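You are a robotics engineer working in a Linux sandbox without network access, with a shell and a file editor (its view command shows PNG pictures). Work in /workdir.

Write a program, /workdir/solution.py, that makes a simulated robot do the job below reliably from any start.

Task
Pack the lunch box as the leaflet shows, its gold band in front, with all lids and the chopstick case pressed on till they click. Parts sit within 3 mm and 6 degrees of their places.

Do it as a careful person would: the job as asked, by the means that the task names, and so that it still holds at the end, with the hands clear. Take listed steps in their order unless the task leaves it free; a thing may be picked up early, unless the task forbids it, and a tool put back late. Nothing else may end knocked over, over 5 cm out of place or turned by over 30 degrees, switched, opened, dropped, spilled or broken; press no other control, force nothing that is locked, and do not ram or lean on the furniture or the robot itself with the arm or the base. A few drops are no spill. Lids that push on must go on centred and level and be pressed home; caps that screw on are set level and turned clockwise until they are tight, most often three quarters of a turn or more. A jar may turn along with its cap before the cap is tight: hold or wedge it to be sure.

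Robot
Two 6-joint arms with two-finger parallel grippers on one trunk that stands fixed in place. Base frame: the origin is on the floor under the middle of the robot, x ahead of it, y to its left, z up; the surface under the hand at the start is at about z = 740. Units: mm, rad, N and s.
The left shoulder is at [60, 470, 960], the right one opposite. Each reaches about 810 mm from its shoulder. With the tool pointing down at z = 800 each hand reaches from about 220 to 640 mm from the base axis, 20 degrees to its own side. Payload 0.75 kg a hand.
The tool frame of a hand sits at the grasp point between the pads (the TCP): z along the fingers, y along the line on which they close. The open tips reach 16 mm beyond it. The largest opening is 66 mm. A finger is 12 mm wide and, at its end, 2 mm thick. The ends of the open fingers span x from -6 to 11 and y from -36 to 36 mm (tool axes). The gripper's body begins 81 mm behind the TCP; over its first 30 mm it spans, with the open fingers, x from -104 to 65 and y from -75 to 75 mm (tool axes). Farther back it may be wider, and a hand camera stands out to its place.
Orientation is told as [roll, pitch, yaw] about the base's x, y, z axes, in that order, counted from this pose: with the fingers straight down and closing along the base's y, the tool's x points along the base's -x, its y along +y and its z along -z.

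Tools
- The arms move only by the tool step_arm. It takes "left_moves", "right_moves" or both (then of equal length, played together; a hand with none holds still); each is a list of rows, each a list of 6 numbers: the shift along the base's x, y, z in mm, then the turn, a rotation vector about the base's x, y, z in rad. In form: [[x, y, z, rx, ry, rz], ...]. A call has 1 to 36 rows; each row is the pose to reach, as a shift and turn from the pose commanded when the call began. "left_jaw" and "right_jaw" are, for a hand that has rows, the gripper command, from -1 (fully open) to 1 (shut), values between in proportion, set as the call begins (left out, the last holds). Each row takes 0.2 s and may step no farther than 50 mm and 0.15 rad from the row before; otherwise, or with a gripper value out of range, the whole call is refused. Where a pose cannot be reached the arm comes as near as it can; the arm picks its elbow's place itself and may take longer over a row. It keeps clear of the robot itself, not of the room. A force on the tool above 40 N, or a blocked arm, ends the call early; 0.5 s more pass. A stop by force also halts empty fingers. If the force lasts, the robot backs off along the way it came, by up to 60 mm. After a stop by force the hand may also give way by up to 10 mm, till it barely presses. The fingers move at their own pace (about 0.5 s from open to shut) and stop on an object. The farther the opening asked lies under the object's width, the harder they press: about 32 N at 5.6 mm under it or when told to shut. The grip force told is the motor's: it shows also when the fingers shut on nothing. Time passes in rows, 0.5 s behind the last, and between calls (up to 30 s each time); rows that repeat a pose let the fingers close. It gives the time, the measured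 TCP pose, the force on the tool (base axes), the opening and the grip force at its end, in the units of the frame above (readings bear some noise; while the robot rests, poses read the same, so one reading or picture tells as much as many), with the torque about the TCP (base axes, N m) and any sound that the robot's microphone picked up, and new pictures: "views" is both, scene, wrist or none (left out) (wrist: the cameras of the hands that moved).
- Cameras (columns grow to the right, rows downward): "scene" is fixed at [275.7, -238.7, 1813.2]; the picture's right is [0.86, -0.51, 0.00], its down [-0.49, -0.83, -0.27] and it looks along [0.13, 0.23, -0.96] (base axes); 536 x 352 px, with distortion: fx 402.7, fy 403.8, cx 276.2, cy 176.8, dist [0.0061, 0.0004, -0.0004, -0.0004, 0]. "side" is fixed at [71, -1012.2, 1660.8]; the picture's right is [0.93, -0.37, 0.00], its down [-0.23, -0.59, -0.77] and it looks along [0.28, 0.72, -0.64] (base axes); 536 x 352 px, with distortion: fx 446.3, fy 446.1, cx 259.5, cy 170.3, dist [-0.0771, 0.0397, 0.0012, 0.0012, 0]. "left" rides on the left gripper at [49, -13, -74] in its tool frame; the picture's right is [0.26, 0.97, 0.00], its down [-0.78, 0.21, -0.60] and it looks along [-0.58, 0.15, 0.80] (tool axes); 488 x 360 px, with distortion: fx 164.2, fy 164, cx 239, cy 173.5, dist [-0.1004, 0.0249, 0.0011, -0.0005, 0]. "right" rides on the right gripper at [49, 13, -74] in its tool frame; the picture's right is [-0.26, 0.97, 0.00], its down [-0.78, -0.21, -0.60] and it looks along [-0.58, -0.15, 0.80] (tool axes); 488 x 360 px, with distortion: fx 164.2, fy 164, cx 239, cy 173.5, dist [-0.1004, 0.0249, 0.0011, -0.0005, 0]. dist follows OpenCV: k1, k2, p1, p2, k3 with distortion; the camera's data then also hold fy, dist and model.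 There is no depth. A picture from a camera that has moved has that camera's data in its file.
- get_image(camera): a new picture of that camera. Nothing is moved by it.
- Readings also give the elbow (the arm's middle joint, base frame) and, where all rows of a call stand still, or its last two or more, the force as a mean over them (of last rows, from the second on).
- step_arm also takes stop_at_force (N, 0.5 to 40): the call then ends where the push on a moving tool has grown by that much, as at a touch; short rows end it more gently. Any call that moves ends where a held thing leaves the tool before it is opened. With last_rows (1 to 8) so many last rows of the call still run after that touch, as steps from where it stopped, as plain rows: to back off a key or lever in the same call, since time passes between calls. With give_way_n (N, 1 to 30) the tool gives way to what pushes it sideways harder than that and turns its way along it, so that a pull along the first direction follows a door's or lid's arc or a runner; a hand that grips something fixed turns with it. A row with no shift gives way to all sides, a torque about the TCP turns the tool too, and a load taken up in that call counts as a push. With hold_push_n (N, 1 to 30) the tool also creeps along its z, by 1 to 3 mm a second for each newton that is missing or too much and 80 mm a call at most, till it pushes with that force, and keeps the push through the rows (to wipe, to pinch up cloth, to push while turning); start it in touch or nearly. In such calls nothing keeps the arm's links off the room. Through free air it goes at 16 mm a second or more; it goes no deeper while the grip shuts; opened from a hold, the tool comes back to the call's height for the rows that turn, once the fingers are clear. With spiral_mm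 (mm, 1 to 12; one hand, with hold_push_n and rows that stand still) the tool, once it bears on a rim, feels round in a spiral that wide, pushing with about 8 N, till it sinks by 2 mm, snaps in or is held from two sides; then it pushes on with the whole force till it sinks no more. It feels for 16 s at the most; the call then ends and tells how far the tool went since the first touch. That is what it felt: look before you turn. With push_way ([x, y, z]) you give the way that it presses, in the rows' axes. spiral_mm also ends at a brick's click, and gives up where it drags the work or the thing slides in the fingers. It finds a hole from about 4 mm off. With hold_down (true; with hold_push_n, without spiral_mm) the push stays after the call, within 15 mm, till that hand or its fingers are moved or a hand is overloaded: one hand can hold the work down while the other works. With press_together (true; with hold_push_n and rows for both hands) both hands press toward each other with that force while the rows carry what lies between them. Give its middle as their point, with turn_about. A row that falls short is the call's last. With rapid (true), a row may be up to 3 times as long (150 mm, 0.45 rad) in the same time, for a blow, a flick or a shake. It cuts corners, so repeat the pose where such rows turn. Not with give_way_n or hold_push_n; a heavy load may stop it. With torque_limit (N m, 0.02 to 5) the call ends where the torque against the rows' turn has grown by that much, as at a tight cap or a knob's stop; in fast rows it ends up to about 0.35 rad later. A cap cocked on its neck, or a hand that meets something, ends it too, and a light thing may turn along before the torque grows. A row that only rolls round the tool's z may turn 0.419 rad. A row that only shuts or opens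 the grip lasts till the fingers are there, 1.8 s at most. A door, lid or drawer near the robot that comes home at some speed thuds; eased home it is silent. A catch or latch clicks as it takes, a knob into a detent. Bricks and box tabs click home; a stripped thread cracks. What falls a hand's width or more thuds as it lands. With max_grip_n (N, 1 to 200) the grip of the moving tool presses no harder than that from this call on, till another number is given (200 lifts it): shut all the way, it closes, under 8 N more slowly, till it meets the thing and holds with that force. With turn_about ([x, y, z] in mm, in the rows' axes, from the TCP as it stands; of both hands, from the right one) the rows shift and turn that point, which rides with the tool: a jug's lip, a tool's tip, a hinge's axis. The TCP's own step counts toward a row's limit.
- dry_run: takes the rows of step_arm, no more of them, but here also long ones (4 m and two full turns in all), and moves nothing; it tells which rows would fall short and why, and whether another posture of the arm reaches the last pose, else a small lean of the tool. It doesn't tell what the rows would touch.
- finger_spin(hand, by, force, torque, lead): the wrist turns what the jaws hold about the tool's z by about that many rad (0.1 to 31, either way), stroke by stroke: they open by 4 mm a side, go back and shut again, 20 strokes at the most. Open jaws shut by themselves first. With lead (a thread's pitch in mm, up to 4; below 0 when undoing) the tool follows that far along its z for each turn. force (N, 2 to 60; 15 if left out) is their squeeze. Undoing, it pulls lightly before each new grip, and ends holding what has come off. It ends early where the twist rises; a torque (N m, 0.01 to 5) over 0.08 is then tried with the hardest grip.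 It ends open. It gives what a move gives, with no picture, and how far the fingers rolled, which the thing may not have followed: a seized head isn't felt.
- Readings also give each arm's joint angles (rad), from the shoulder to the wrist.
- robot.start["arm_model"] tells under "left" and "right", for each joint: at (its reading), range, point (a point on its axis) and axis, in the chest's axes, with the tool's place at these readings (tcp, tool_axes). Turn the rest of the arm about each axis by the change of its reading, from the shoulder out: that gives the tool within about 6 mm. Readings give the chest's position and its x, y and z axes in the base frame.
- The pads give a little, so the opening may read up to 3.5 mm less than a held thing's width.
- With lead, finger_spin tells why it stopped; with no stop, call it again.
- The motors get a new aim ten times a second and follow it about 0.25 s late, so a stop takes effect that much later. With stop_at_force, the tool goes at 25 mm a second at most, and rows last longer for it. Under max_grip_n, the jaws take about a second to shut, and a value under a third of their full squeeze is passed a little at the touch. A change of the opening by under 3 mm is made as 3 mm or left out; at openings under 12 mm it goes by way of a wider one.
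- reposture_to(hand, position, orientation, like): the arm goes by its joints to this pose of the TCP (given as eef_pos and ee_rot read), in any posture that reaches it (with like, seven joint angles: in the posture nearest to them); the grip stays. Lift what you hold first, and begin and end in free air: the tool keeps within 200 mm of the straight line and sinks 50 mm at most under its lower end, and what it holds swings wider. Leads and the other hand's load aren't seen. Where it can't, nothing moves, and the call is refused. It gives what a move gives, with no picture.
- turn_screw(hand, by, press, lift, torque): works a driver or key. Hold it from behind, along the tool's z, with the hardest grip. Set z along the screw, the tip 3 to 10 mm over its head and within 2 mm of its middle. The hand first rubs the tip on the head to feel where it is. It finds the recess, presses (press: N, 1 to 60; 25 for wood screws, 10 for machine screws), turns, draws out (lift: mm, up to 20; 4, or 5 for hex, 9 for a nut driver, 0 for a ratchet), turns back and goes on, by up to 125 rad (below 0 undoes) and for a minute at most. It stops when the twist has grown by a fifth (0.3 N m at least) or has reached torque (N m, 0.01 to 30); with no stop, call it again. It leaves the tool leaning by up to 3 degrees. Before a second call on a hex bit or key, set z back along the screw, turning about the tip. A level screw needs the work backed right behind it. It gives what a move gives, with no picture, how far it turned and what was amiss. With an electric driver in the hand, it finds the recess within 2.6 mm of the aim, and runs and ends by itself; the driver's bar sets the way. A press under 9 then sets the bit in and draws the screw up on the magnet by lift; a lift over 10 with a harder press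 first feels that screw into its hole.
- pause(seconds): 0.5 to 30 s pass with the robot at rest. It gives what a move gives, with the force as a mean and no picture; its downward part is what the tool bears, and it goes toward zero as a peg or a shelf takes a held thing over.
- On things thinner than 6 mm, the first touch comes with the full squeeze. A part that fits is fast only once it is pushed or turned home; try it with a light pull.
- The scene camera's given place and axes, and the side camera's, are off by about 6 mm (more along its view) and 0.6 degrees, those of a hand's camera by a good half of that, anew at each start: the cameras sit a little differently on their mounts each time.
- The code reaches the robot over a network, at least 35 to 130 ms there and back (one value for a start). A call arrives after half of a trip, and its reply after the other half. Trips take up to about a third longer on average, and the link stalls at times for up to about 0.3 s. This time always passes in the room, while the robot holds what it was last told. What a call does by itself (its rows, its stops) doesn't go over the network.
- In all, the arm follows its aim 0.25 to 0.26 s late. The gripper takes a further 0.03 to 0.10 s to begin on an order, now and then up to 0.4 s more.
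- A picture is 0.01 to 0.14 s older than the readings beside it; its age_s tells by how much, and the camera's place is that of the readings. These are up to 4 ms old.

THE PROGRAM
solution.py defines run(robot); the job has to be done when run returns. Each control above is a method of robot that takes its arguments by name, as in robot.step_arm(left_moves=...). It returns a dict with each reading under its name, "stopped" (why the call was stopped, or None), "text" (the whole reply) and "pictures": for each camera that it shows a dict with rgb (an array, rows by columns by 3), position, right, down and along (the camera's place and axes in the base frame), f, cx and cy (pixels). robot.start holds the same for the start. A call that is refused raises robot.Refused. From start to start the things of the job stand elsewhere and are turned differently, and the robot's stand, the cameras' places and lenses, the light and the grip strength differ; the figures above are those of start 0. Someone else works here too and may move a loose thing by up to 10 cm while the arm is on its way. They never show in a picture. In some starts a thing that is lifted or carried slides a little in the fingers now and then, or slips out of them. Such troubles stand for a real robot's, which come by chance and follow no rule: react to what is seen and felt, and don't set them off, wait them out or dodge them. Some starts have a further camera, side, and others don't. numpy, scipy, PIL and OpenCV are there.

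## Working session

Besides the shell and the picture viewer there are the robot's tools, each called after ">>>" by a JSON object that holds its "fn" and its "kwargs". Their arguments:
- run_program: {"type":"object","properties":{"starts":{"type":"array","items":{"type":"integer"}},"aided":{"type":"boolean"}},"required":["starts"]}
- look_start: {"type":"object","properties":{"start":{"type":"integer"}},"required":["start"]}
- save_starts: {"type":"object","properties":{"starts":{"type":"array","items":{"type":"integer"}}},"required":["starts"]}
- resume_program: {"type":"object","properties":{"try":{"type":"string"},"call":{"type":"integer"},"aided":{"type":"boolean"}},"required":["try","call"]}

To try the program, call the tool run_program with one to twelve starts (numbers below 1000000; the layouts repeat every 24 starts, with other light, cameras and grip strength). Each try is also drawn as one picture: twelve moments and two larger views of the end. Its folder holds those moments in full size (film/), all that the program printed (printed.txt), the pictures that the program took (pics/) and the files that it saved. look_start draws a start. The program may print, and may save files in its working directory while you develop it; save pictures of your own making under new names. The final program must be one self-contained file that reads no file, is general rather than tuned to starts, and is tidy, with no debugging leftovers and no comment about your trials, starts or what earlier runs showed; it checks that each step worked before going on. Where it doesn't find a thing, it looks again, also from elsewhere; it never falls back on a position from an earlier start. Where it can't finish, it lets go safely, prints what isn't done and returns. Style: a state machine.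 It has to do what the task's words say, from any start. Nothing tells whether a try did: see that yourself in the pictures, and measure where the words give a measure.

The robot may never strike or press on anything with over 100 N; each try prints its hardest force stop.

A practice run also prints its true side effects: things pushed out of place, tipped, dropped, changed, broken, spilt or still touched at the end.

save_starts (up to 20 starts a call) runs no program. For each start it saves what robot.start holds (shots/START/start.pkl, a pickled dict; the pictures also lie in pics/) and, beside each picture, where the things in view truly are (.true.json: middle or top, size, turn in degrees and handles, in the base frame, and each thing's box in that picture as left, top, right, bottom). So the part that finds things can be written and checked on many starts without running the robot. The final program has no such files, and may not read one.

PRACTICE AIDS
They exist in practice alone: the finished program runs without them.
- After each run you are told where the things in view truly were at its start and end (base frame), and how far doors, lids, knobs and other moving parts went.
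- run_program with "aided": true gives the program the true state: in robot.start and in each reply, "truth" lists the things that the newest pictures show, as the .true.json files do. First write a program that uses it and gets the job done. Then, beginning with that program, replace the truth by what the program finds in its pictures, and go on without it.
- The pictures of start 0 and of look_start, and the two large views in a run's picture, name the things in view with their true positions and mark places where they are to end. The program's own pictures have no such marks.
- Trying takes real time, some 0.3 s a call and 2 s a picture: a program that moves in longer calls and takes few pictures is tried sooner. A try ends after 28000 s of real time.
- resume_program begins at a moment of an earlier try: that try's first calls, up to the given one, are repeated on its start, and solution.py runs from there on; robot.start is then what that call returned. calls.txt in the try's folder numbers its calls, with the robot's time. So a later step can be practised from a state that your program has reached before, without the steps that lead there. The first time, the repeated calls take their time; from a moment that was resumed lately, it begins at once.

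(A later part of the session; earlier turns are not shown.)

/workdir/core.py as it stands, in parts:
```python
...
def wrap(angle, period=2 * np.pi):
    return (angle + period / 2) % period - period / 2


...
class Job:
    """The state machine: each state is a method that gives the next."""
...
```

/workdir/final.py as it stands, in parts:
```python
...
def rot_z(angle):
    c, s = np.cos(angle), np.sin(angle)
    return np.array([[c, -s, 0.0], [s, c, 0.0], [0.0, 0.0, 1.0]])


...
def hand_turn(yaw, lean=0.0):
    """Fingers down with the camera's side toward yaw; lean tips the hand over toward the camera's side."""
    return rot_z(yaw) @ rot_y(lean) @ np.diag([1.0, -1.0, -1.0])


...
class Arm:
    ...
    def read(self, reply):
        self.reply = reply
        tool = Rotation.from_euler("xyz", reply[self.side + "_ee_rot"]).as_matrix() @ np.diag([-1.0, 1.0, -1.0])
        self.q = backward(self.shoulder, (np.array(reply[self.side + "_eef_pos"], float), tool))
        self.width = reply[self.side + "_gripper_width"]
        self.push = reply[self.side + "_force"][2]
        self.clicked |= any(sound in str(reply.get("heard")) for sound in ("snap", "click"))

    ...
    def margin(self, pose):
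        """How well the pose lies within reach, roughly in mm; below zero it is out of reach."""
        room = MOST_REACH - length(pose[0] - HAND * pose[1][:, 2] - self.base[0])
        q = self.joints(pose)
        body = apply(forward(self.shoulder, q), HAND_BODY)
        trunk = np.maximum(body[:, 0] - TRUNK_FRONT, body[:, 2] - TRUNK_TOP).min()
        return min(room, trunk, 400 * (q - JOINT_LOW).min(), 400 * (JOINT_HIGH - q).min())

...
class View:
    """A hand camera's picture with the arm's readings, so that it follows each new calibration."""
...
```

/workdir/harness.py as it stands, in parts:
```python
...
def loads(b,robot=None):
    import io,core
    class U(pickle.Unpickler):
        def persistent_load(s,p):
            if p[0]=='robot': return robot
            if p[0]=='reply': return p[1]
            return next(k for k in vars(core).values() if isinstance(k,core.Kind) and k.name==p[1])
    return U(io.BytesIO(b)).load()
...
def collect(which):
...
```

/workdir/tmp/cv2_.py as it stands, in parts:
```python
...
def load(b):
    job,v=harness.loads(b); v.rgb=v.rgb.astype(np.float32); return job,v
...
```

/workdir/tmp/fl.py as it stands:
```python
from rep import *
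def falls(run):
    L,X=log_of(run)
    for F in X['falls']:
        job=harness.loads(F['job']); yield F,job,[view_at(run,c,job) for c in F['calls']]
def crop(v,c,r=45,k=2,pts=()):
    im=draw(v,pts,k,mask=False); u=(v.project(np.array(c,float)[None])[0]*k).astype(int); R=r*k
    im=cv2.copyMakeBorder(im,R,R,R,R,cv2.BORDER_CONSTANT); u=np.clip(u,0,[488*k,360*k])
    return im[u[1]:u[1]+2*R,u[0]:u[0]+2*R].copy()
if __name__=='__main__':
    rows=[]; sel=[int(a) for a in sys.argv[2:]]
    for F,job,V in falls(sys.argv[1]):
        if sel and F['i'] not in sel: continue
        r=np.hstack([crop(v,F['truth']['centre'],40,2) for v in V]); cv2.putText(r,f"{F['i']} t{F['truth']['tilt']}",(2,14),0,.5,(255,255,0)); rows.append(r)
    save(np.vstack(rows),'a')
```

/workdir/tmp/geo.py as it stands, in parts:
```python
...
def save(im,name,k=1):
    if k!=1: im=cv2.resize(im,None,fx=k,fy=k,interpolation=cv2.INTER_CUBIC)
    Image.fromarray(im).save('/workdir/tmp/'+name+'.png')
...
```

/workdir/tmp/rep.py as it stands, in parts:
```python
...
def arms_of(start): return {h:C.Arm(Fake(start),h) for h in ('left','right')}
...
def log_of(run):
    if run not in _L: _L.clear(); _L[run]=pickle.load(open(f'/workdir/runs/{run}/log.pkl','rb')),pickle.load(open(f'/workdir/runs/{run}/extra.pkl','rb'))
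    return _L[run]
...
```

View /workdir/tmp/a.png

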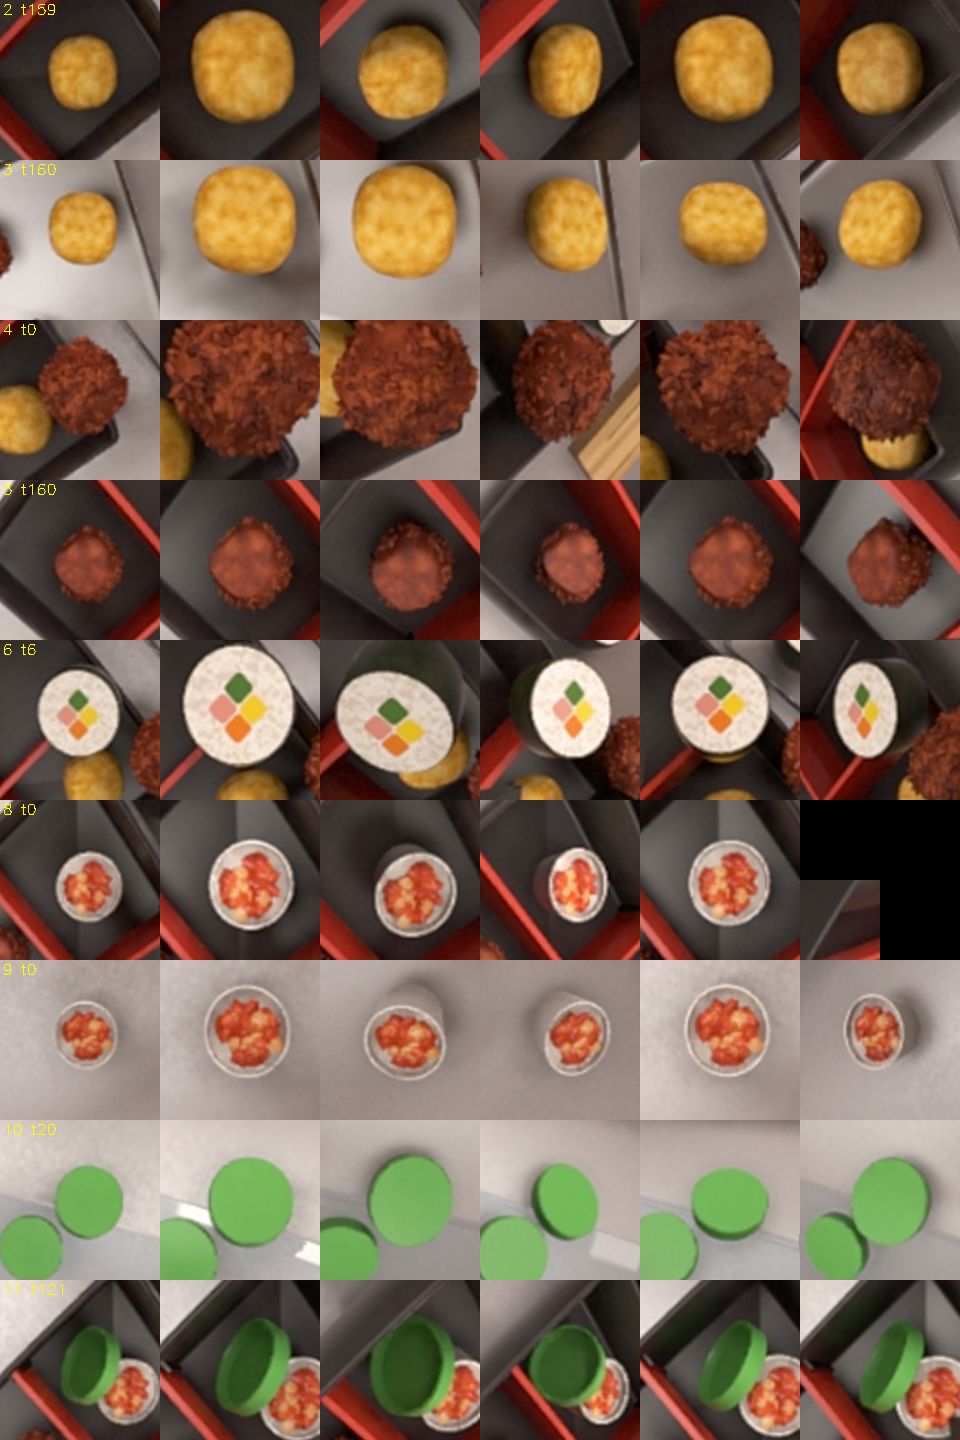

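```bash
cd /workdir; cat > solution.py <<'E'
import sys; sys.path.insert(0,'/workdir')
import core, harness
def go(robot):
    import numpy as np
    job=core.Job(robot); state=job.survey
    while not (job.box_ready and state.__name__=='approach' and job.part.kind is core.CROQUETTE):
        say('STATE',state.__name__); remember(job,state)
        try: state=state()
        except core.Stopped: state=job.recover
    remember(job,state)
    harness.collect(list(np.random.default_rng().permutation(range(2,12)))+[12,13])(job)
run=harness.wrap(go)
E
```

```text
(no output)
```

>>> {"fn": "run_program", "kwargs": {"starts": [112,113,114,115], "aided": true}}

```text
start 112: the program ran to its end; ended at 1304 s after 812 calls; force stops 0; side effects: none; picture: runs/039_start112/film.png
truly, at the start (base frame, mm): lunch box middle [430.0, -136.0, 767.0], turned -93.0 degrees; long divider middle [530.0, 158.0, 767.0], turned -81.0 degrees; short divider middle [482.0, 151.0, 767.0], turned -81.0 degrees; small croquette middle [267.0, 224.0, 757.0], turned -86.0 degrees; small croquette middle [347.0, 230.0, 757.0], turned -86.0 degrees; chicken bite middle [273.0, 155.0, 760.0], turned -86.0 degrees; chicken bite middle [352.0, 161.0, 760.0], turned -86.0 degrees; rice roll slice middle [277.0, 89.0, 755.0], turned -86.0 degrees; rice roll slice middle [357.0, 94.0, 755.0], turned -86.0 degrees; kimchi cup middle [595.0, -75.0, 754.0], turned 36.0 degrees; kimchi cup middle [278.0, -391.0, 754.0], turned -142.0 degrees; cup lid middle [272.0, -161.0, 745.0], turned -99.0 degrees; cup lid middle [253.0, -266.0, 745.0], turned -109.0 degrees; lunch box lid middle [487.0, -415.0, 757.0], turned -100.0 degrees; chopstick case middle [341.0, -423.0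, 749.0], turned -88.0 degrees; steel food tray middle [312.0, 159.0, 745.0], turned -86.0 degrees
truly, at the end (base frame, mm): lunch box middle [289.0, -82.0, 767.0], turned -90.0 degrees; long divider middle [289.0, -81.0, 767.0], turned -90.0 degrees; short divider middle [289.0, -82.0, 767.0], turned 0.0 degrees; small croquette middle [267.0, 224.0, 757.0], turned -86.0 degrees; small croquette middle [326.0, -7.0, 757.0], turned -90.0 degrees; chicken bite middle [273.0, 155.0, 760.0], turned -86.0 degrees; chicken bite middle [352.0, 126.0, 763.0], turned -84.0 degrees; rice roll slice middle [260.0, 97.0, 755.0], turned 95.0 degrees; rice roll slice middle [309.0, 119.0, 755.0], turned 71.0 degrees; kimchi cup middle [335.0, -120.0, 758.0], turned 81.0 degrees; kimchi cup middle [248.0, -254.0, 754.0], turned -125.0 degrees; cup lid middle [306.0, -262.0, 745.0], turned 91.0 degrees; cup lid middle [216.0, -96.0, 814.0], turned -93.0 degrees; lunch box lid middle [303.0, -106.0, 811.0], turned -90.0 degrees; chopstick case middle [308.0, -300.0, 781.0], turned -102.0 degrees; steel food tray middle [312.0, 159.0, 745.0], turned -86.0 degrees
truly, parts that move: pizza box lid flap turns from 90 (shut) to 0 (open) degrees: 0 at the start, 0 to 0 on the way, 0 at the end

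start 113: the program ran to its end; ended at 1357 s after 836 calls; force stops 0; side effects: lb roll0 on the floor; picture: runs/039_start113/film.png
truly, at the start (base frame, mm): lunch box middle [524.0, -34.0, 767.0], turned -25.0 degrees; long divider middle [642.0, 242.0, 767.0], turned -104.0 degrees; short divider middle [595.0, 253.0, 767.0], turned -104.0 degrees; small croquette middle [336.0, 312.0, 757.0], turned -81.0 degrees; small croquette middle [415.0, 324.0, 757.0], turned -81.0 degrees; chicken bite middle [347.0, 244.0, 760.0], turned -81.0 degrees; chicken bite middle [426.0, 256.0, 760.0], turned -81.0 degrees; rice roll slice middle [357.0, 178.0, 755.0], turned -81.0 degrees; rice roll slice middle [436.0, 190.0, 755.0], turned -81.0 degrees; kimchi cup middle [342.0, -12.0, 754.0], turned -157.0 degrees; kimchi cup middle [339.0, 65.0, 754.0], turned 178.0 degrees; cup lid middle [333.0, -89.0, 745.0], turned -75.0 degrees; cup lid middle [314.0, -212.0, 745.0], turned -57.0 degrees; lunch box lid middle [541.0, -333.0, 757.0], turned -104.0 degrees; chopstick case middle [380.0, -347.0, 749.0], turned -89.0 degrees; steel food tray middle [386.0, 251.0, 745.0], turned -81.0 degrees
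truly, at the end (base frame, mm): lunch box middle [328.0, 0.0, 767.0], turned -89.0 degrees; long divider middle [328.0, 0.0, 767.0], turned -89.0 degrees; short divider middle [327.0, -1.0, 767.0], turned 1.0 degrees; small croquette middle [345.0, 221.0, 757.0], turned -84.0 degrees; small croquette middle [415.0, 324.0, 757.0], turned -81.0 degrees; chicken bite middle [358.0, 82.0, 760.0], turned -87.0 degrees; chicken bite middle [402.0, 137.0, 766.0], turned -87.0 degrees; rice roll slice middle [183.0, 748.0, 21.0], turned -125.0 degrees; rice roll slice middle [349.0, 96.0, 791.0], turned -114.0 degrees; kimchi cup middle [570.0, -171.0, 759.0], turned -67.0 degrees; kimchi cup middle [424.0, -222.0, 754.0], turned 158.0 degrees; cup lid middle [273.0, -79.0, 749.0], turned -94.0 degrees; cup lid middle [303.0, -170.0, 745.0], turned -52.0 degrees; lunch box lid middle [351.0, -43.0, 810.0], turned -90.0 degrees; chopstick case middle [364.0, -277.0, 749.0], turned -76.0 degrees; steel food tray middle [386.0, 251.0, 745.0], turned -81.0 degrees
truly, parts that move: pizza box left lid wing turns from 90 (shut) to 0 (open) degrees: 0 at the start, 0 to 0 on the way, 0 at the end; pizza box lid flap turns from 90 (shut) to 0 (open) degrees: 0 at the start, 0 to 0 on the way, 0 at the end

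start 114: the program ran to its end; ended at 1274 s after 791 calls; force stops 0; side effects: none; picture: runs/039_start114/film.png
truly, at the start (base frame, mm): lunch box middle [531.0, -136.0, 767.0], turned -93.0 degrees; long divider middle [667.0, 128.0, 767.0], turned -89.0 degrees; short divider middle [619.0, 127.0, 767.0], turned -89.0 degrees; small croquette middle [413.0, 194.0, 757.0], turned -88.0 degrees; small croquette middle [493.0, 196.0, 757.0], turned -88.0 degrees; chicken bite middle [416.0, 125.0, 760.0], turned -88.0 degrees; chicken bite middle [496.0, 127.0, 760.0], turned -88.0 degrees; rice roll slice middle [417.0, 58.0, 755.0], turned -88.0 degrees; rice roll slice middle [497.0, 60.0, 755.0], turned -88.0 degrees; kimchi cup middle [358.0, -94.0, 754.0], turned 179.0 degrees; kimchi cup middle [348.0, -404.0, 754.0], turned 154.0 degrees; cup lid middle [382.0, -191.0, 745.0], turned 109.0 degrees; cup lid middle [349.0, -292.0, 745.0], turned -91.0 degrees; lunch box lid middle [572.0, -400.0, 757.0], turned -82.0 degrees; chopstick case middle [410.0, -411.0, 749.0], turned -95.0 degrees; steel food tray middle [455.0, 127.0, 745.0], turned -88.0 degrees
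truly, at the end (base frame, mm): lunch box middle [380.0, -117.0, 767.0], turned -103.0 degrees; long divider middle [380.0, -116.0, 767.0], turned -103.0 degrees; short divider middle [380.0, -116.0, 767.0], turned -13.0 degrees; small croquette middle [386.0, 94.0, 762.0], turned -87.0 degrees; small croquette middle [362.0, -50.0, 756.0], turned 65.0 degrees; chicken bite middle [457.0, 122.0, 756.0], turned -63.0 degrees; chicken bite middle [497.0, 128.0, 760.0], turned -88.0 degrees; rice roll slice middle [403.0, 54.0, 755.0], turned 74.0 degrees; rice roll slice middle [405.0, 9.0, 771.0], turned -39.0 degrees; kimchi cup middle [334.0, -170.0, 758.0], turned -45.0 degrees; kimchi cup middle [368.0, -392.0, 759.0], turned 90.0 degrees; cup lid middle [351.0, -130.0, 766.0], turned -160.0 degrees; cup lid middle [343.0, -276.0, 745.0], turned -96.0 degrees; lunch box lid middle [510.0, -319.0, 787.0], turned -90.0 degrees; chopstick case middle [411.0, -411.0, 749.0], turned -95.0 degrees; leaflet middle [815.0, -97.0, 873.0], turned -91.0 degrees
truly, parts that move: pizza box lid flap turns from 90 (shut) to 0 (open) degrees: 0 at the start, 0 to 0 on the way, 0 at the end

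start 115: the program ran to its end; ended at 1343 s after 846 calls; force stops 0; side effects: none; picture: runs/039_start115/film.png
truly, at the start (base frame, mm): lunch box middle [561.0, -90.0, 767.0], turned -97.0 degrees; long divider middle [650.0, 206.0, 767.0], turned -91.0 degrees; short divider middle [602.0, 207.0, 767.0], turned -91.0 degrees; small croquette middle [419.0, 282.0, 757.0], turned -95.0 degrees; small croquette middle [498.0, 275.0, 757.0], turned -95.0 degrees; chicken bite middle [413.0, 214.0, 760.0], turned -95.0 degrees; chicken bite middle [493.0, 206.0, 760.0], turned -95.0 degrees; rice roll slice middle [407.0, 147.0, 755.0], turned -95.0 degrees; rice roll slice middle [487.0, 140.0, 755.0], turned -95.0 degrees; kimchi cup middle [399.0, -25.0, 754.0], turned 51.0 degrees; kimchi cup middle [327.0, 19.0, 754.0], turned 75.0 degrees; cup lid middle [371.0, -119.0, 745.0], turned -133.0 degrees; cup lid middle [417.0, -226.0, 745.0], turned -96.0 degrees; lunch box lid middle [556.0, -368.0, 757.0], turned -89.0 degrees; chopstick case middle [418.0, -373.0, 749.0], turned -101.0 degrees; steel food tray middle [453.0, 211.0, 745.0], turned -95.0 degrees
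truly, at the end (base frame, mm): lunch box middle [377.0, -29.0, 767.0], turned -91.0 degrees; long divider middle [377.0, -29.0, 767.0], turned -91.0 degrees; short divider middle [377.0, -29.0, 767.0], turned 0.0 degrees; small croquette middle [421.0, 132.0, 757.0], turned -91.0 degrees; small croquette middle [498.0, 275.0, 757.0], turned -95.0 degrees; chicken bite middle [381.0, 130.0, 764.0], turned -98.0 degrees; chicken bite middle [451.0, 74.0, 810.0], turned -96.0 degrees; rice roll slice middle [352.0, 54.0, 765.0], turned -59.0 degrees; rice roll slice middle [487.0, 140.0, 755.0], turned -95.0 degrees; kimchi cup middle [645.0, -323.0, 759.0], turned -141.0 degrees; kimchi cup middle [350.0, -81.0, 758.0], turned -142.0 degrees; cup lid middle [427.0, -187.0, 745.0], turned -168.0 degrees; cup lid middle [375.0, -168.0, 745.0], turned -87.0 degrees; lunch box lid middle [439.0, -168.0, 798.0], turned -86.0 degrees; chopstick case middle [504.0, -303.0, 749.0], turned -167.0 degrees; steel food tray middle [453.0, 211.0, 745.0], turned -95.0 degrees
truly, parts that move: pizza box left lid wing turns from 90 (shut) to 0 (open) degrees: 0 at the start, 0 to 0 on the way, 0 at the end; pizza box lid flap turns from 90 (shut) to 0 (open) degrees: 0 at the start, 0 to 0 on the way, 0 at the end
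```

```bash
cd /workdir/tmp; grep -h "DROP\|SKIP\|Error" ../runs/039_*/dbg.txt | sed "s/{'name.*centre'://; s/'size[^]]*],//; s/'foot.*//; s/^[^]]*] //" | sort | cut -c1-150
```

```text
DROP box lid 0.34  [510.0, -319.0, 787.0],  'yaw': -90.0, 'tilt': 12, 
DROP box lid 0.68  [439.0, -167.0, 798.0],  'yaw': -87.0, 'tilt': 19, 
DROP box lid 0.9  [351.0, -43.0, 810.0],  'yaw': -90.0, 'tilt': 3, 
DROP box lid 0.96  [303.0, -106.0, 811.0],  'yaw': -90.0, 'tilt': 3, 
DROP chicken bite 0.26  [457.0, 122.0, 756.0],  'yaw': -63.0, 'tilt': 160, 
DROP chicken bite 0.29  [352.0, 126.0, 763.0],  'yaw': -84.0, 'tilt': 78, 
DROP chicken bite 0.42  [381.0, 130.0, 764.0],  'yaw': -98.0, 'tilt': 16, 
DROP chicken bite 0.45  [402.0, 137.0, 766.0],  'yaw': -87.0, 'tilt': 7, 
DROP chicken bite 0.5  [451.0, 74.0, 810.0],  'yaw': -96.0, 'tilt': 0, 
DROP chicken bite 0.57  [358.0, 82.0, 760.0],  'yaw': -87.0, 'tilt': 0, 
DROP chopstick case 0.33  [364.0, -277.0, 749.0],  'yaw': -76.0, 'tilt': 90, 
DROP chopstick case 0.39  [308.0, -300.0, 781.0],  'yaw': -102.0, 'tilt': 84, 
DROP chopstick case 0.84  [504.0, -303.0, 749.0],  'yaw': -167.0, 'tilt': 0, 
DROP croquette 0.41  [345.0, 221.0, 757.0],  'yaw': -84.0, 'tilt': 0, 
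DROP croquette 0.53  [386.0, 85.0, 762.0],  'yaw': -96.0, 'tilt': 17, 
DROP croquette 0.61  [416.0, 131.0, 757.0],  'yaw': -93.0, 'tilt': 0, 
DROP croquette 0.86  [326.0, -7.0, 757.0],  'yaw': -90.0, 'tilt': 0, 
DROP croquette 0.94  [362.0, -50.0, 756.0],  'yaw': 65.0, 'tilt': 159, 
DROP cup lid 0.16  [343.0, -276.0, 745.0],  'yaw': -96.0, 'tilt': 0, 
DROP cup lid 0.2  [401.0, -389.0, 756.0],  'yaw': -102.0, 'tilt': 0, 
DROP cup lid 0.35  [303.0, -170.0, 745.0],  'yaw': -52.0, 'tilt': 0, 
DROP cup lid 0.46  [427.0, -187.0, 745.0],  'yaw': -168.0, 'tilt': 0, 
DROP cup lid 0.62  [306.0, -262.0, 745.0],  'yaw': 91.0, 'tilt': 180, 
DROP cup lid 0.75  [375.0, -168.0, 745.0],  'yaw': -87.0, 'tilt': 0, 
DROP cup lid 0.76  [273.0, -79.0, 749.0],  'yaw': -94.0, 'tilt': 180, 
DROP cup lid 0.96  [351.0, -130.0, 766.0],  'yaw': -160.0, 'tilt': 123, 
DROP kimchi cup 0.1  [368.0, -392.0, 759.0],  'yaw': 90.0, 'tilt': 84, 
DROP kimchi cup 0.32  [446.0, -343.0, 759.0],  'yaw': 19.0, 'tilt': 84, 
DROP kimchi cup 0.37  [424.0, -222.0, 754.0],  'yaw': 158.0, 'tilt': 0, 
DROP kimchi cup 0.45  [408.0, -305.0, 759.0],  'yaw': -155.0, 'tilt': 84, 
DROP kimchi cup 0.77  [248.0, -254.0, 754.0],  'yaw': -125.0, 'tilt': 0, 
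DROP kimchi cup 0.85  [334.0, -170.0, 758.0],  'yaw': -45.0, 'tilt': 180, 
DROP kimchi cup 0.91  [335.0, -120.0, 758.0],  'yaw': 81.0, 'tilt': 180, 
DROP kimchi cup 0.94  [350.0, -81.0, 758.0],  'yaw': -142.0, 'tilt': 180, 
DROP rice roll 0.35  [403.0, 54.0, 755.0],  'yaw': 74.0, 'tilt': 180, 
DROP rice roll 0.47  [308.0, 118.0, 755.0],  'yaw': 71.0, 'tilt': 180, 
DROP rice roll 0.6  [352.0, 54.0, 765.0],  'yaw': -59.0, 'tilt': 93, 
DROP rice roll 0.62  [260.0, 97.0, 755.0],  'yaw': 95.0, 'tilt': 180, 
DROP rice roll 0.63  [349.0, 96.0, 791.0],  'yaw': -115.0, 'tilt': 74, 
DROP rice roll 0.67  [183.0, 748.0, 21.0],  'yaw': -125.0, 'tilt': 93, 
DROP rice roll 0.72  [405.0, 9.0, 771.0],  'yaw': -39.0, 'tilt': 84, 
SKIP chicken bite no hand can bring the chicken bite to its place
SKIP chicken bite no hand can bring the chicken bite to its place
SKIP chopstick case no hand can bring the chopstick case to its place
SKIP croquette no hand can bring the croquette to its place
SKIP croquette no hand can bring the croquette to its place
SKIP croquette no hand can bring the croquette to its place
SKIP rice roll no hand can bring the rice roll to its place
```

```bash
cd /workdir/tmp; cat > fl2.py <<'E'
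from fl import *
import glob,os
# cache all falls
out=[]
for d in sorted(glob.glob('/workdir/runs/0[3-9]*')):
    run=os.path.basename(d)
    if int(run[:3])<38 or os.path.exists(f'falls/{run}.pkl') or not os.path.exists(d+'/extra.pkl'): continue
    X=pickle.load(open(d+'/extra.pkl','rb'))
    if not X.get('falls'): continue
    L,X=log_of(run); b=X.get('base',0); os.makedirs('falls',exist_ok=True)
    pickle.dump([(F,[(L[c-b-1][2],L[c-b][2]['pictures']) for c in F['calls']]) for F in X['falls']],open(f'falls/{run}.pkl','wb')); print(run)
E
cat >> fl.py <<'E'
def cached(names=None):
    import glob
    for f in sorted(glob.glob('/workdir/tmp/falls/*.pkl')):
        for n,(F,P) in enumerate(pickle.load(open(f,'rb'))):
            job=harness.loads(F['job']); part=job.scene.parts[F['i']]
            if names and not any(part.kind.name.startswith(x) for x in names) or F['truth']['centre'][2]<700: continue
            V=[]
            for r,pics in P:
                (h,p),=pics.items(); a=job.arms[h=='right']; a.read(r); V.append(C.View(p,a))
            F['id']=f[19:22]+'/'+f[28:-4]+'.'+str(n)
            yield F,job,part,V
E
python fl2.py; cat > fl3.py <<'E'
from fl import *
rows=[]
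for F,job,part,V in cached(sys.argv[2:]):
    if F['truth']['tilt']<int(sys.argv[1]): continue
    big=max(part.kind.size)>100
    r=np.hstack([crop(v,F['truth']['centre'],*((120,1) if big else (40,2))) for v in (V[:5] if big else V)]); cv2.putText(r,f"{F['id']} t{F['truth']['tilt']}",(2,14),0,.5,(255,255,0)); rows.append(r)
save(np.vstack(rows[:9]),'a'); len(rows)>9 and save(np.vstack(rows[9:18]),'b')
E
python fl3.py 20 rice kimchi
```

```text
038_start105
039_start112
039_start113
039_start114
039_start115
```

View /workdir/tmp/a.png

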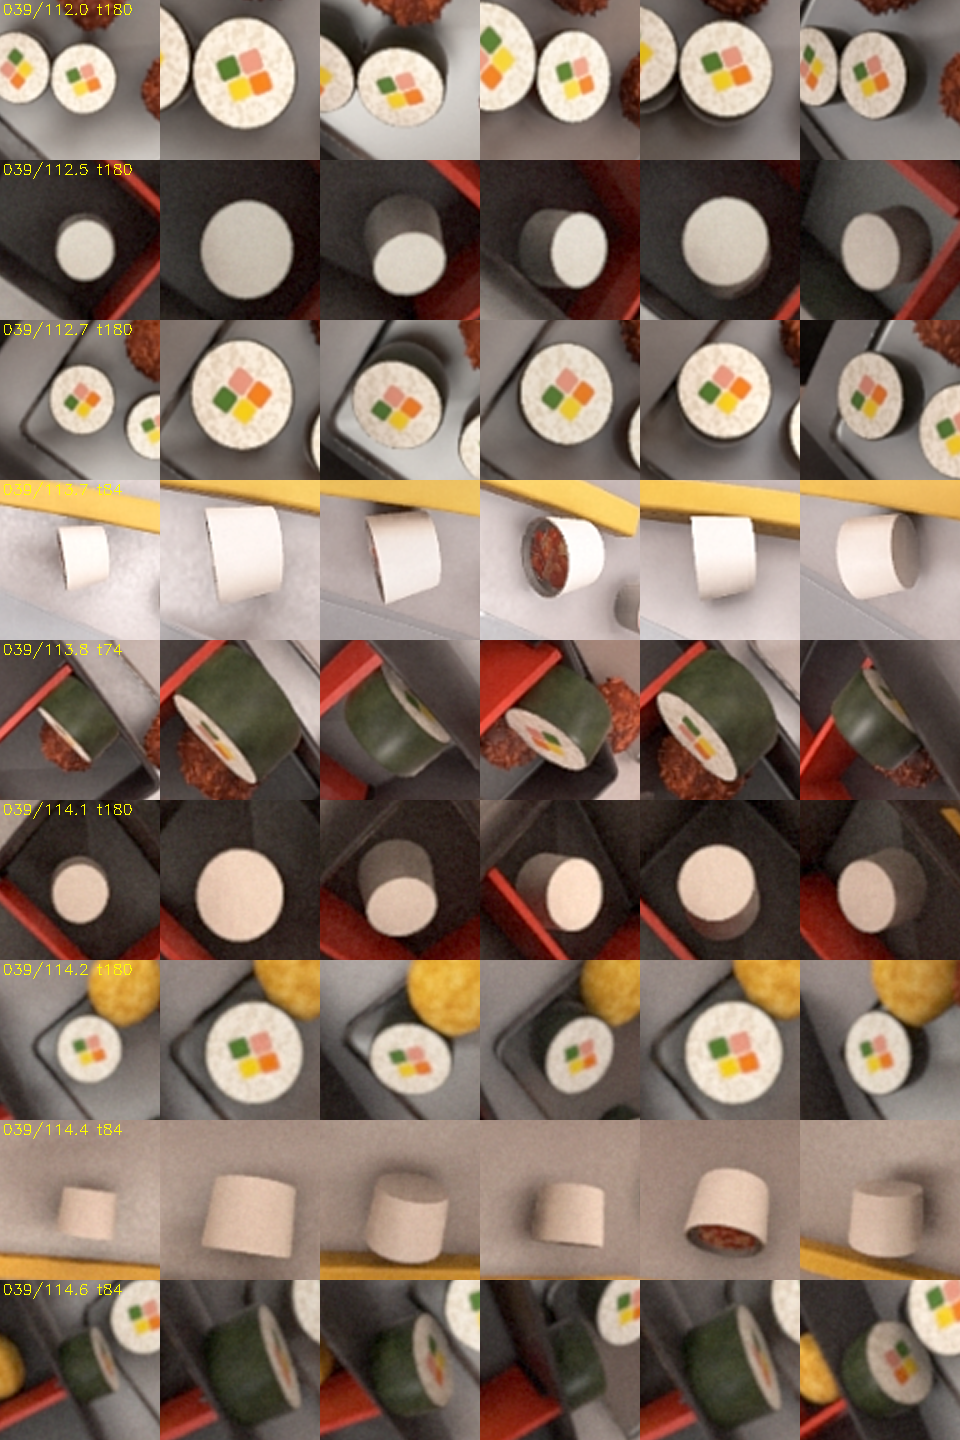

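```bash
cd /workdir/tmp; python fl3.py 0 box chop; cp a.png c.png;  python fl3.py 15 "cup lid" chick croq; python - <<'E'
import pickle
L=pickle.load(open('cal/1.pkl','rb')); m=L[0][2]['arm_model']['left']
for j in (m['joints'] if 'joints' in m else m): print(j)
E
```

```text
at
range
point
axis
slides
tcp
tool_axes
```

View /workdir/tmp/c.png

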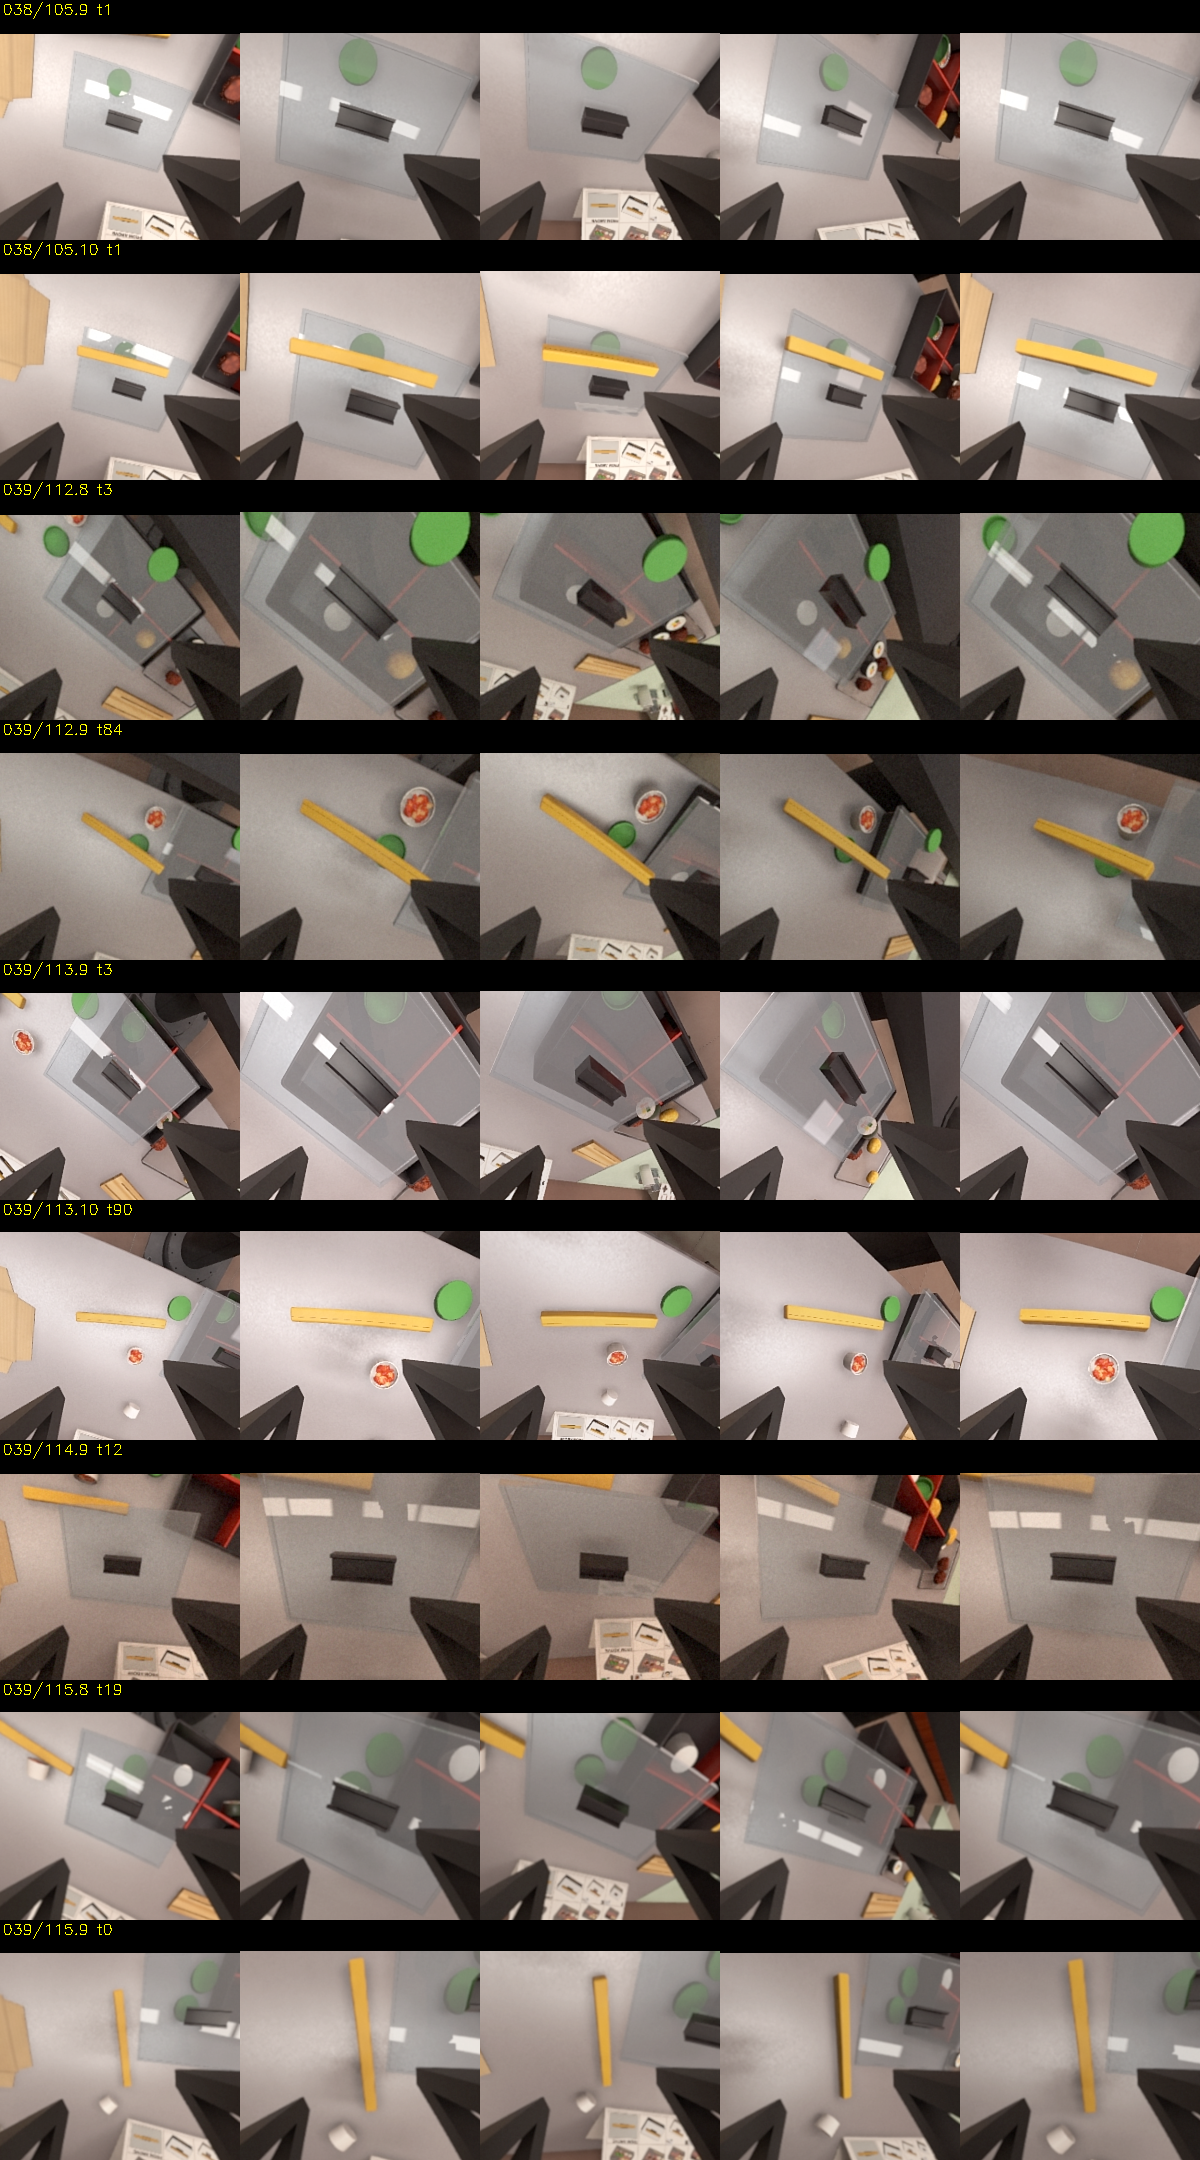

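View /workdir/tmp/b.png

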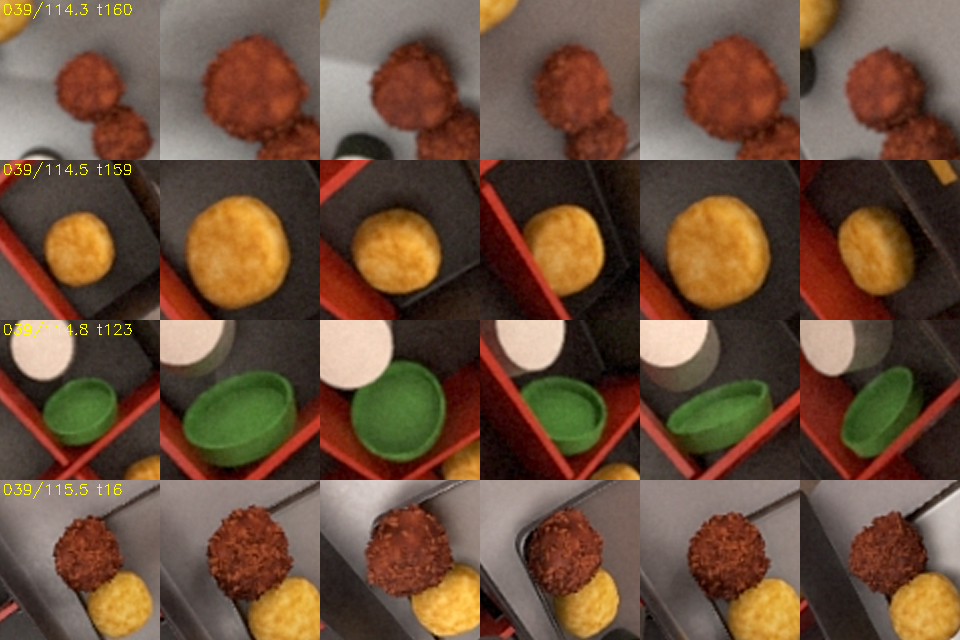

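```bash
cd /workdir/tmp; python - <<'E'
import pickle
L=pickle.load(open('cal/1.pkl','rb')); m=L[0][2]['arm_model']['left']
for k in m: print(k,m[k])
E
cat > ho.py <<'E'
from rep import *
L=pickle.load(open('cal/1.pkl','rb')); A=arms_of(L[0][2]); l,r=A['left'],A['right']
# opposed tools along y, drooping by d; best margin over roll
for d in (0,10,20,30,45):
    print('droop',d)
    for z in (850,900,950,1000,1050,1100,1150,1200):
        o=[]
        for x in (200,260,320,380,440,500):
            ms=[]
            for roll in np.radians([0,90,180,270]):
                T=C.hand_turn(np.pi/2,np.radians(90-d))@C.rot_z(roll)
                ms.append(l.margin((np.array([x,0,z])-T@C.PAD,T)))
            o.append('/'.join('%4.0f'%m for m in ms[:1]+ms[2:3]))
        print(z,*o,sep='  ')
print(T[:,2])
E
python ho.py
```

```text
at [0.90426, 0.27489, 0.0, 1.25542, 0.00017, 1.62665, 0.90042]
range [[-3.05433, 3.05433], [-1.81514, 1.22173], [0.0, 0.0], [0.03491, 3.10669], [-3.05433, 3.05433], [-1.8326, 2.19911], [-3.05433, 3.05433]]
point [[60.0, 470.0, -48.0], [60.0, 470.0, 0.0], [60.0, 470.0, 0.0], [145.8, 361.0, 272.6], [269.3, 203.9, 280.7], [331.1, 125.4, 284.7], [330.1, 126.6, 180.0]]
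axis [[0.0, 0.0, -1.0], [0.786, 0.6182, 0.0], [0.0, 0.0, 0.0], [0.786, 0.6182, 0.0], [-0.6177, 0.7853, -0.0405], [0.786, 0.6182, -0.0003], [0.0097, -0.0119, 0.9999]]
slides [False, False, False, False, False, False, False]
tcp [329.2, 127.7, 85.0]
tool_axes [[-1.0, 0.003, 0.0089], [0.0031, 0.9999, 0.0119], [-0.0089, 0.0119, -0.9999]]
droop 0
850  -455/-456  -386/-386  -326/-327  -273/-274  -226/-227  -180/-181
900  -450/-450  -378/-379  -316/-317  -262/-264  -215/-216  -169/-171
950  -439/-440  -364/-365  -301/-302  -247/-249  -199/-201  -155/-156
1000  -419/-421  -342/-344  -278/-281  -225/-228  -179/-181  -136/-138
1050  -388/-391  -309/-313  -247/-251  -197/-200  -153/-156  -112/-115
1100  -340/-346  -264/-269  -207/-212  -162/-166  -122/-126   -84/ -87
1150  -271/-279  -205/-211  -158/-163  -120/-125   -86/ -90   -51/ -54
1200  -177/-187  -132/-140  -100/-106   -73/ -78   -45/ -49   -12/ -16
droop 10
850  -443/-444  -365/-366  -295/-296  -231/-233  -172/-174  -116/-117
900  -427/-429  -345/-347  -272/-275  -209/-211  -151/-153   -97/ -99
950  -400/-403  -314/-317  -241/-244  -179/-182  -124/-127   -73/ -75
1000  -356/-361  -269/-273  -199/-204  -142/-146   -92/ -95   -45/ -48
1050  -290/-297  -208/-214  -147/-153   -98/-103   -55/ -58   -13/ -16
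1100  -195/-205  -132/-140   -86/ -93   -49/ -54   -14/ -18    22/  18
1150   -74/ -87   -45/ -54   -20/ -27     4/  -2    29/  25    35/  37
1200    53/  41    43/  34    46/  39    56/  51    57/  60    13/  16
droop 20
850  -418/-420  -327/-330  -244/-247  -168/-171   -98/-101   -32/ -35
900  -382/-386  -285/-289  -202/-206  -129/-133   -64/ -68    -4/  -7
950  -323/-329  -225/-231  -147/-152   -82/ -86   -25/ -29    28/  24
1000  -231/-241  -145/-153   -81/ -87   -28/ -33    18/  14    62/  59
1050  -104/-117   -50/ -59    -8/ -15    28/  23    63/  58    53/  56
1100    40/  27    48/  39    64/  57    83/  78    82/  85    36/  39
1150   103/ 101   136/ 102   129/ 102   100/ 103    59/  62    15/  18
1200   141/ 137   135/ 139   106/ 110    71/  75    33/  36   -11/  -6
droop 30
850  -361/-366  -250/-256  -153/-158   -67/ -72     8/   3    70/  72
900  -280/-289  -170/-178   -82/ -89    -9/ -15    53/  48    68/  70
950  -152/-166   -66/ -76    -1/  -9    52/  46    99/  94    61/  63
1000    12/ -26    19/  19    79/  73   113/ 106    97/ 100    50/  52
1050    62/  24    62/  24    79/  79   122/ 126    80/  83    34/  37
1100   112/  74   112/  74   112/  79    99/ 103    59/  62    15/  18
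1150   159/ 124   136/ 124   107/ 111    73/  76    34/  37    -8/  -5
1200   123/ 128   102/ 107    75/  79    42/  47     6/  10   -42/ -42
droop 45
850   -48/ -69    19/  19    79/  79   139/ 139    96/  99    49/  52
900   -41/ -41    19/  19    79/  79   133/ 136    90/  93    43/  46
950    -8/ -40    19/  19    79/  79   121/ 124    78/  81    33/  36
1000    42/  10    42/  19    79/  79   103/ 107    62/  66    18/  21
1050    92/  60    92/  60    92/  79    82/  86    42/  46    -0/   3
1100   140/ 110   118/ 110    90/  94    56/  61    19/  23   -42/ -42
1150   106/ 111    86/  90    59/  64    28/  32    -8/  -4   -47/ -44
1200    70/  75    51/  56    26/  31    -4/   1   -42/ -42   -75/ -72
[-0.  -0.7 -0.7]
```

```bash
cd /workdir; cat > solution.py <<'E'
import sys; sys.path.insert(0,'/workdir')
import core, harness
def go(robot):
    import numpy as np
    job=core.Job(robot); state=job.survey
    while not (job.box_ready and state.__name__=='approach'):
        say('STATE',state.__name__); remember(job,state)
        try: state=state()
        except core.Stopped: state=job.recover
    remember(job,state)
    harness.collect([0,1])(job)
run=harness.wrap(go)
E
```

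```text
(no output)
```

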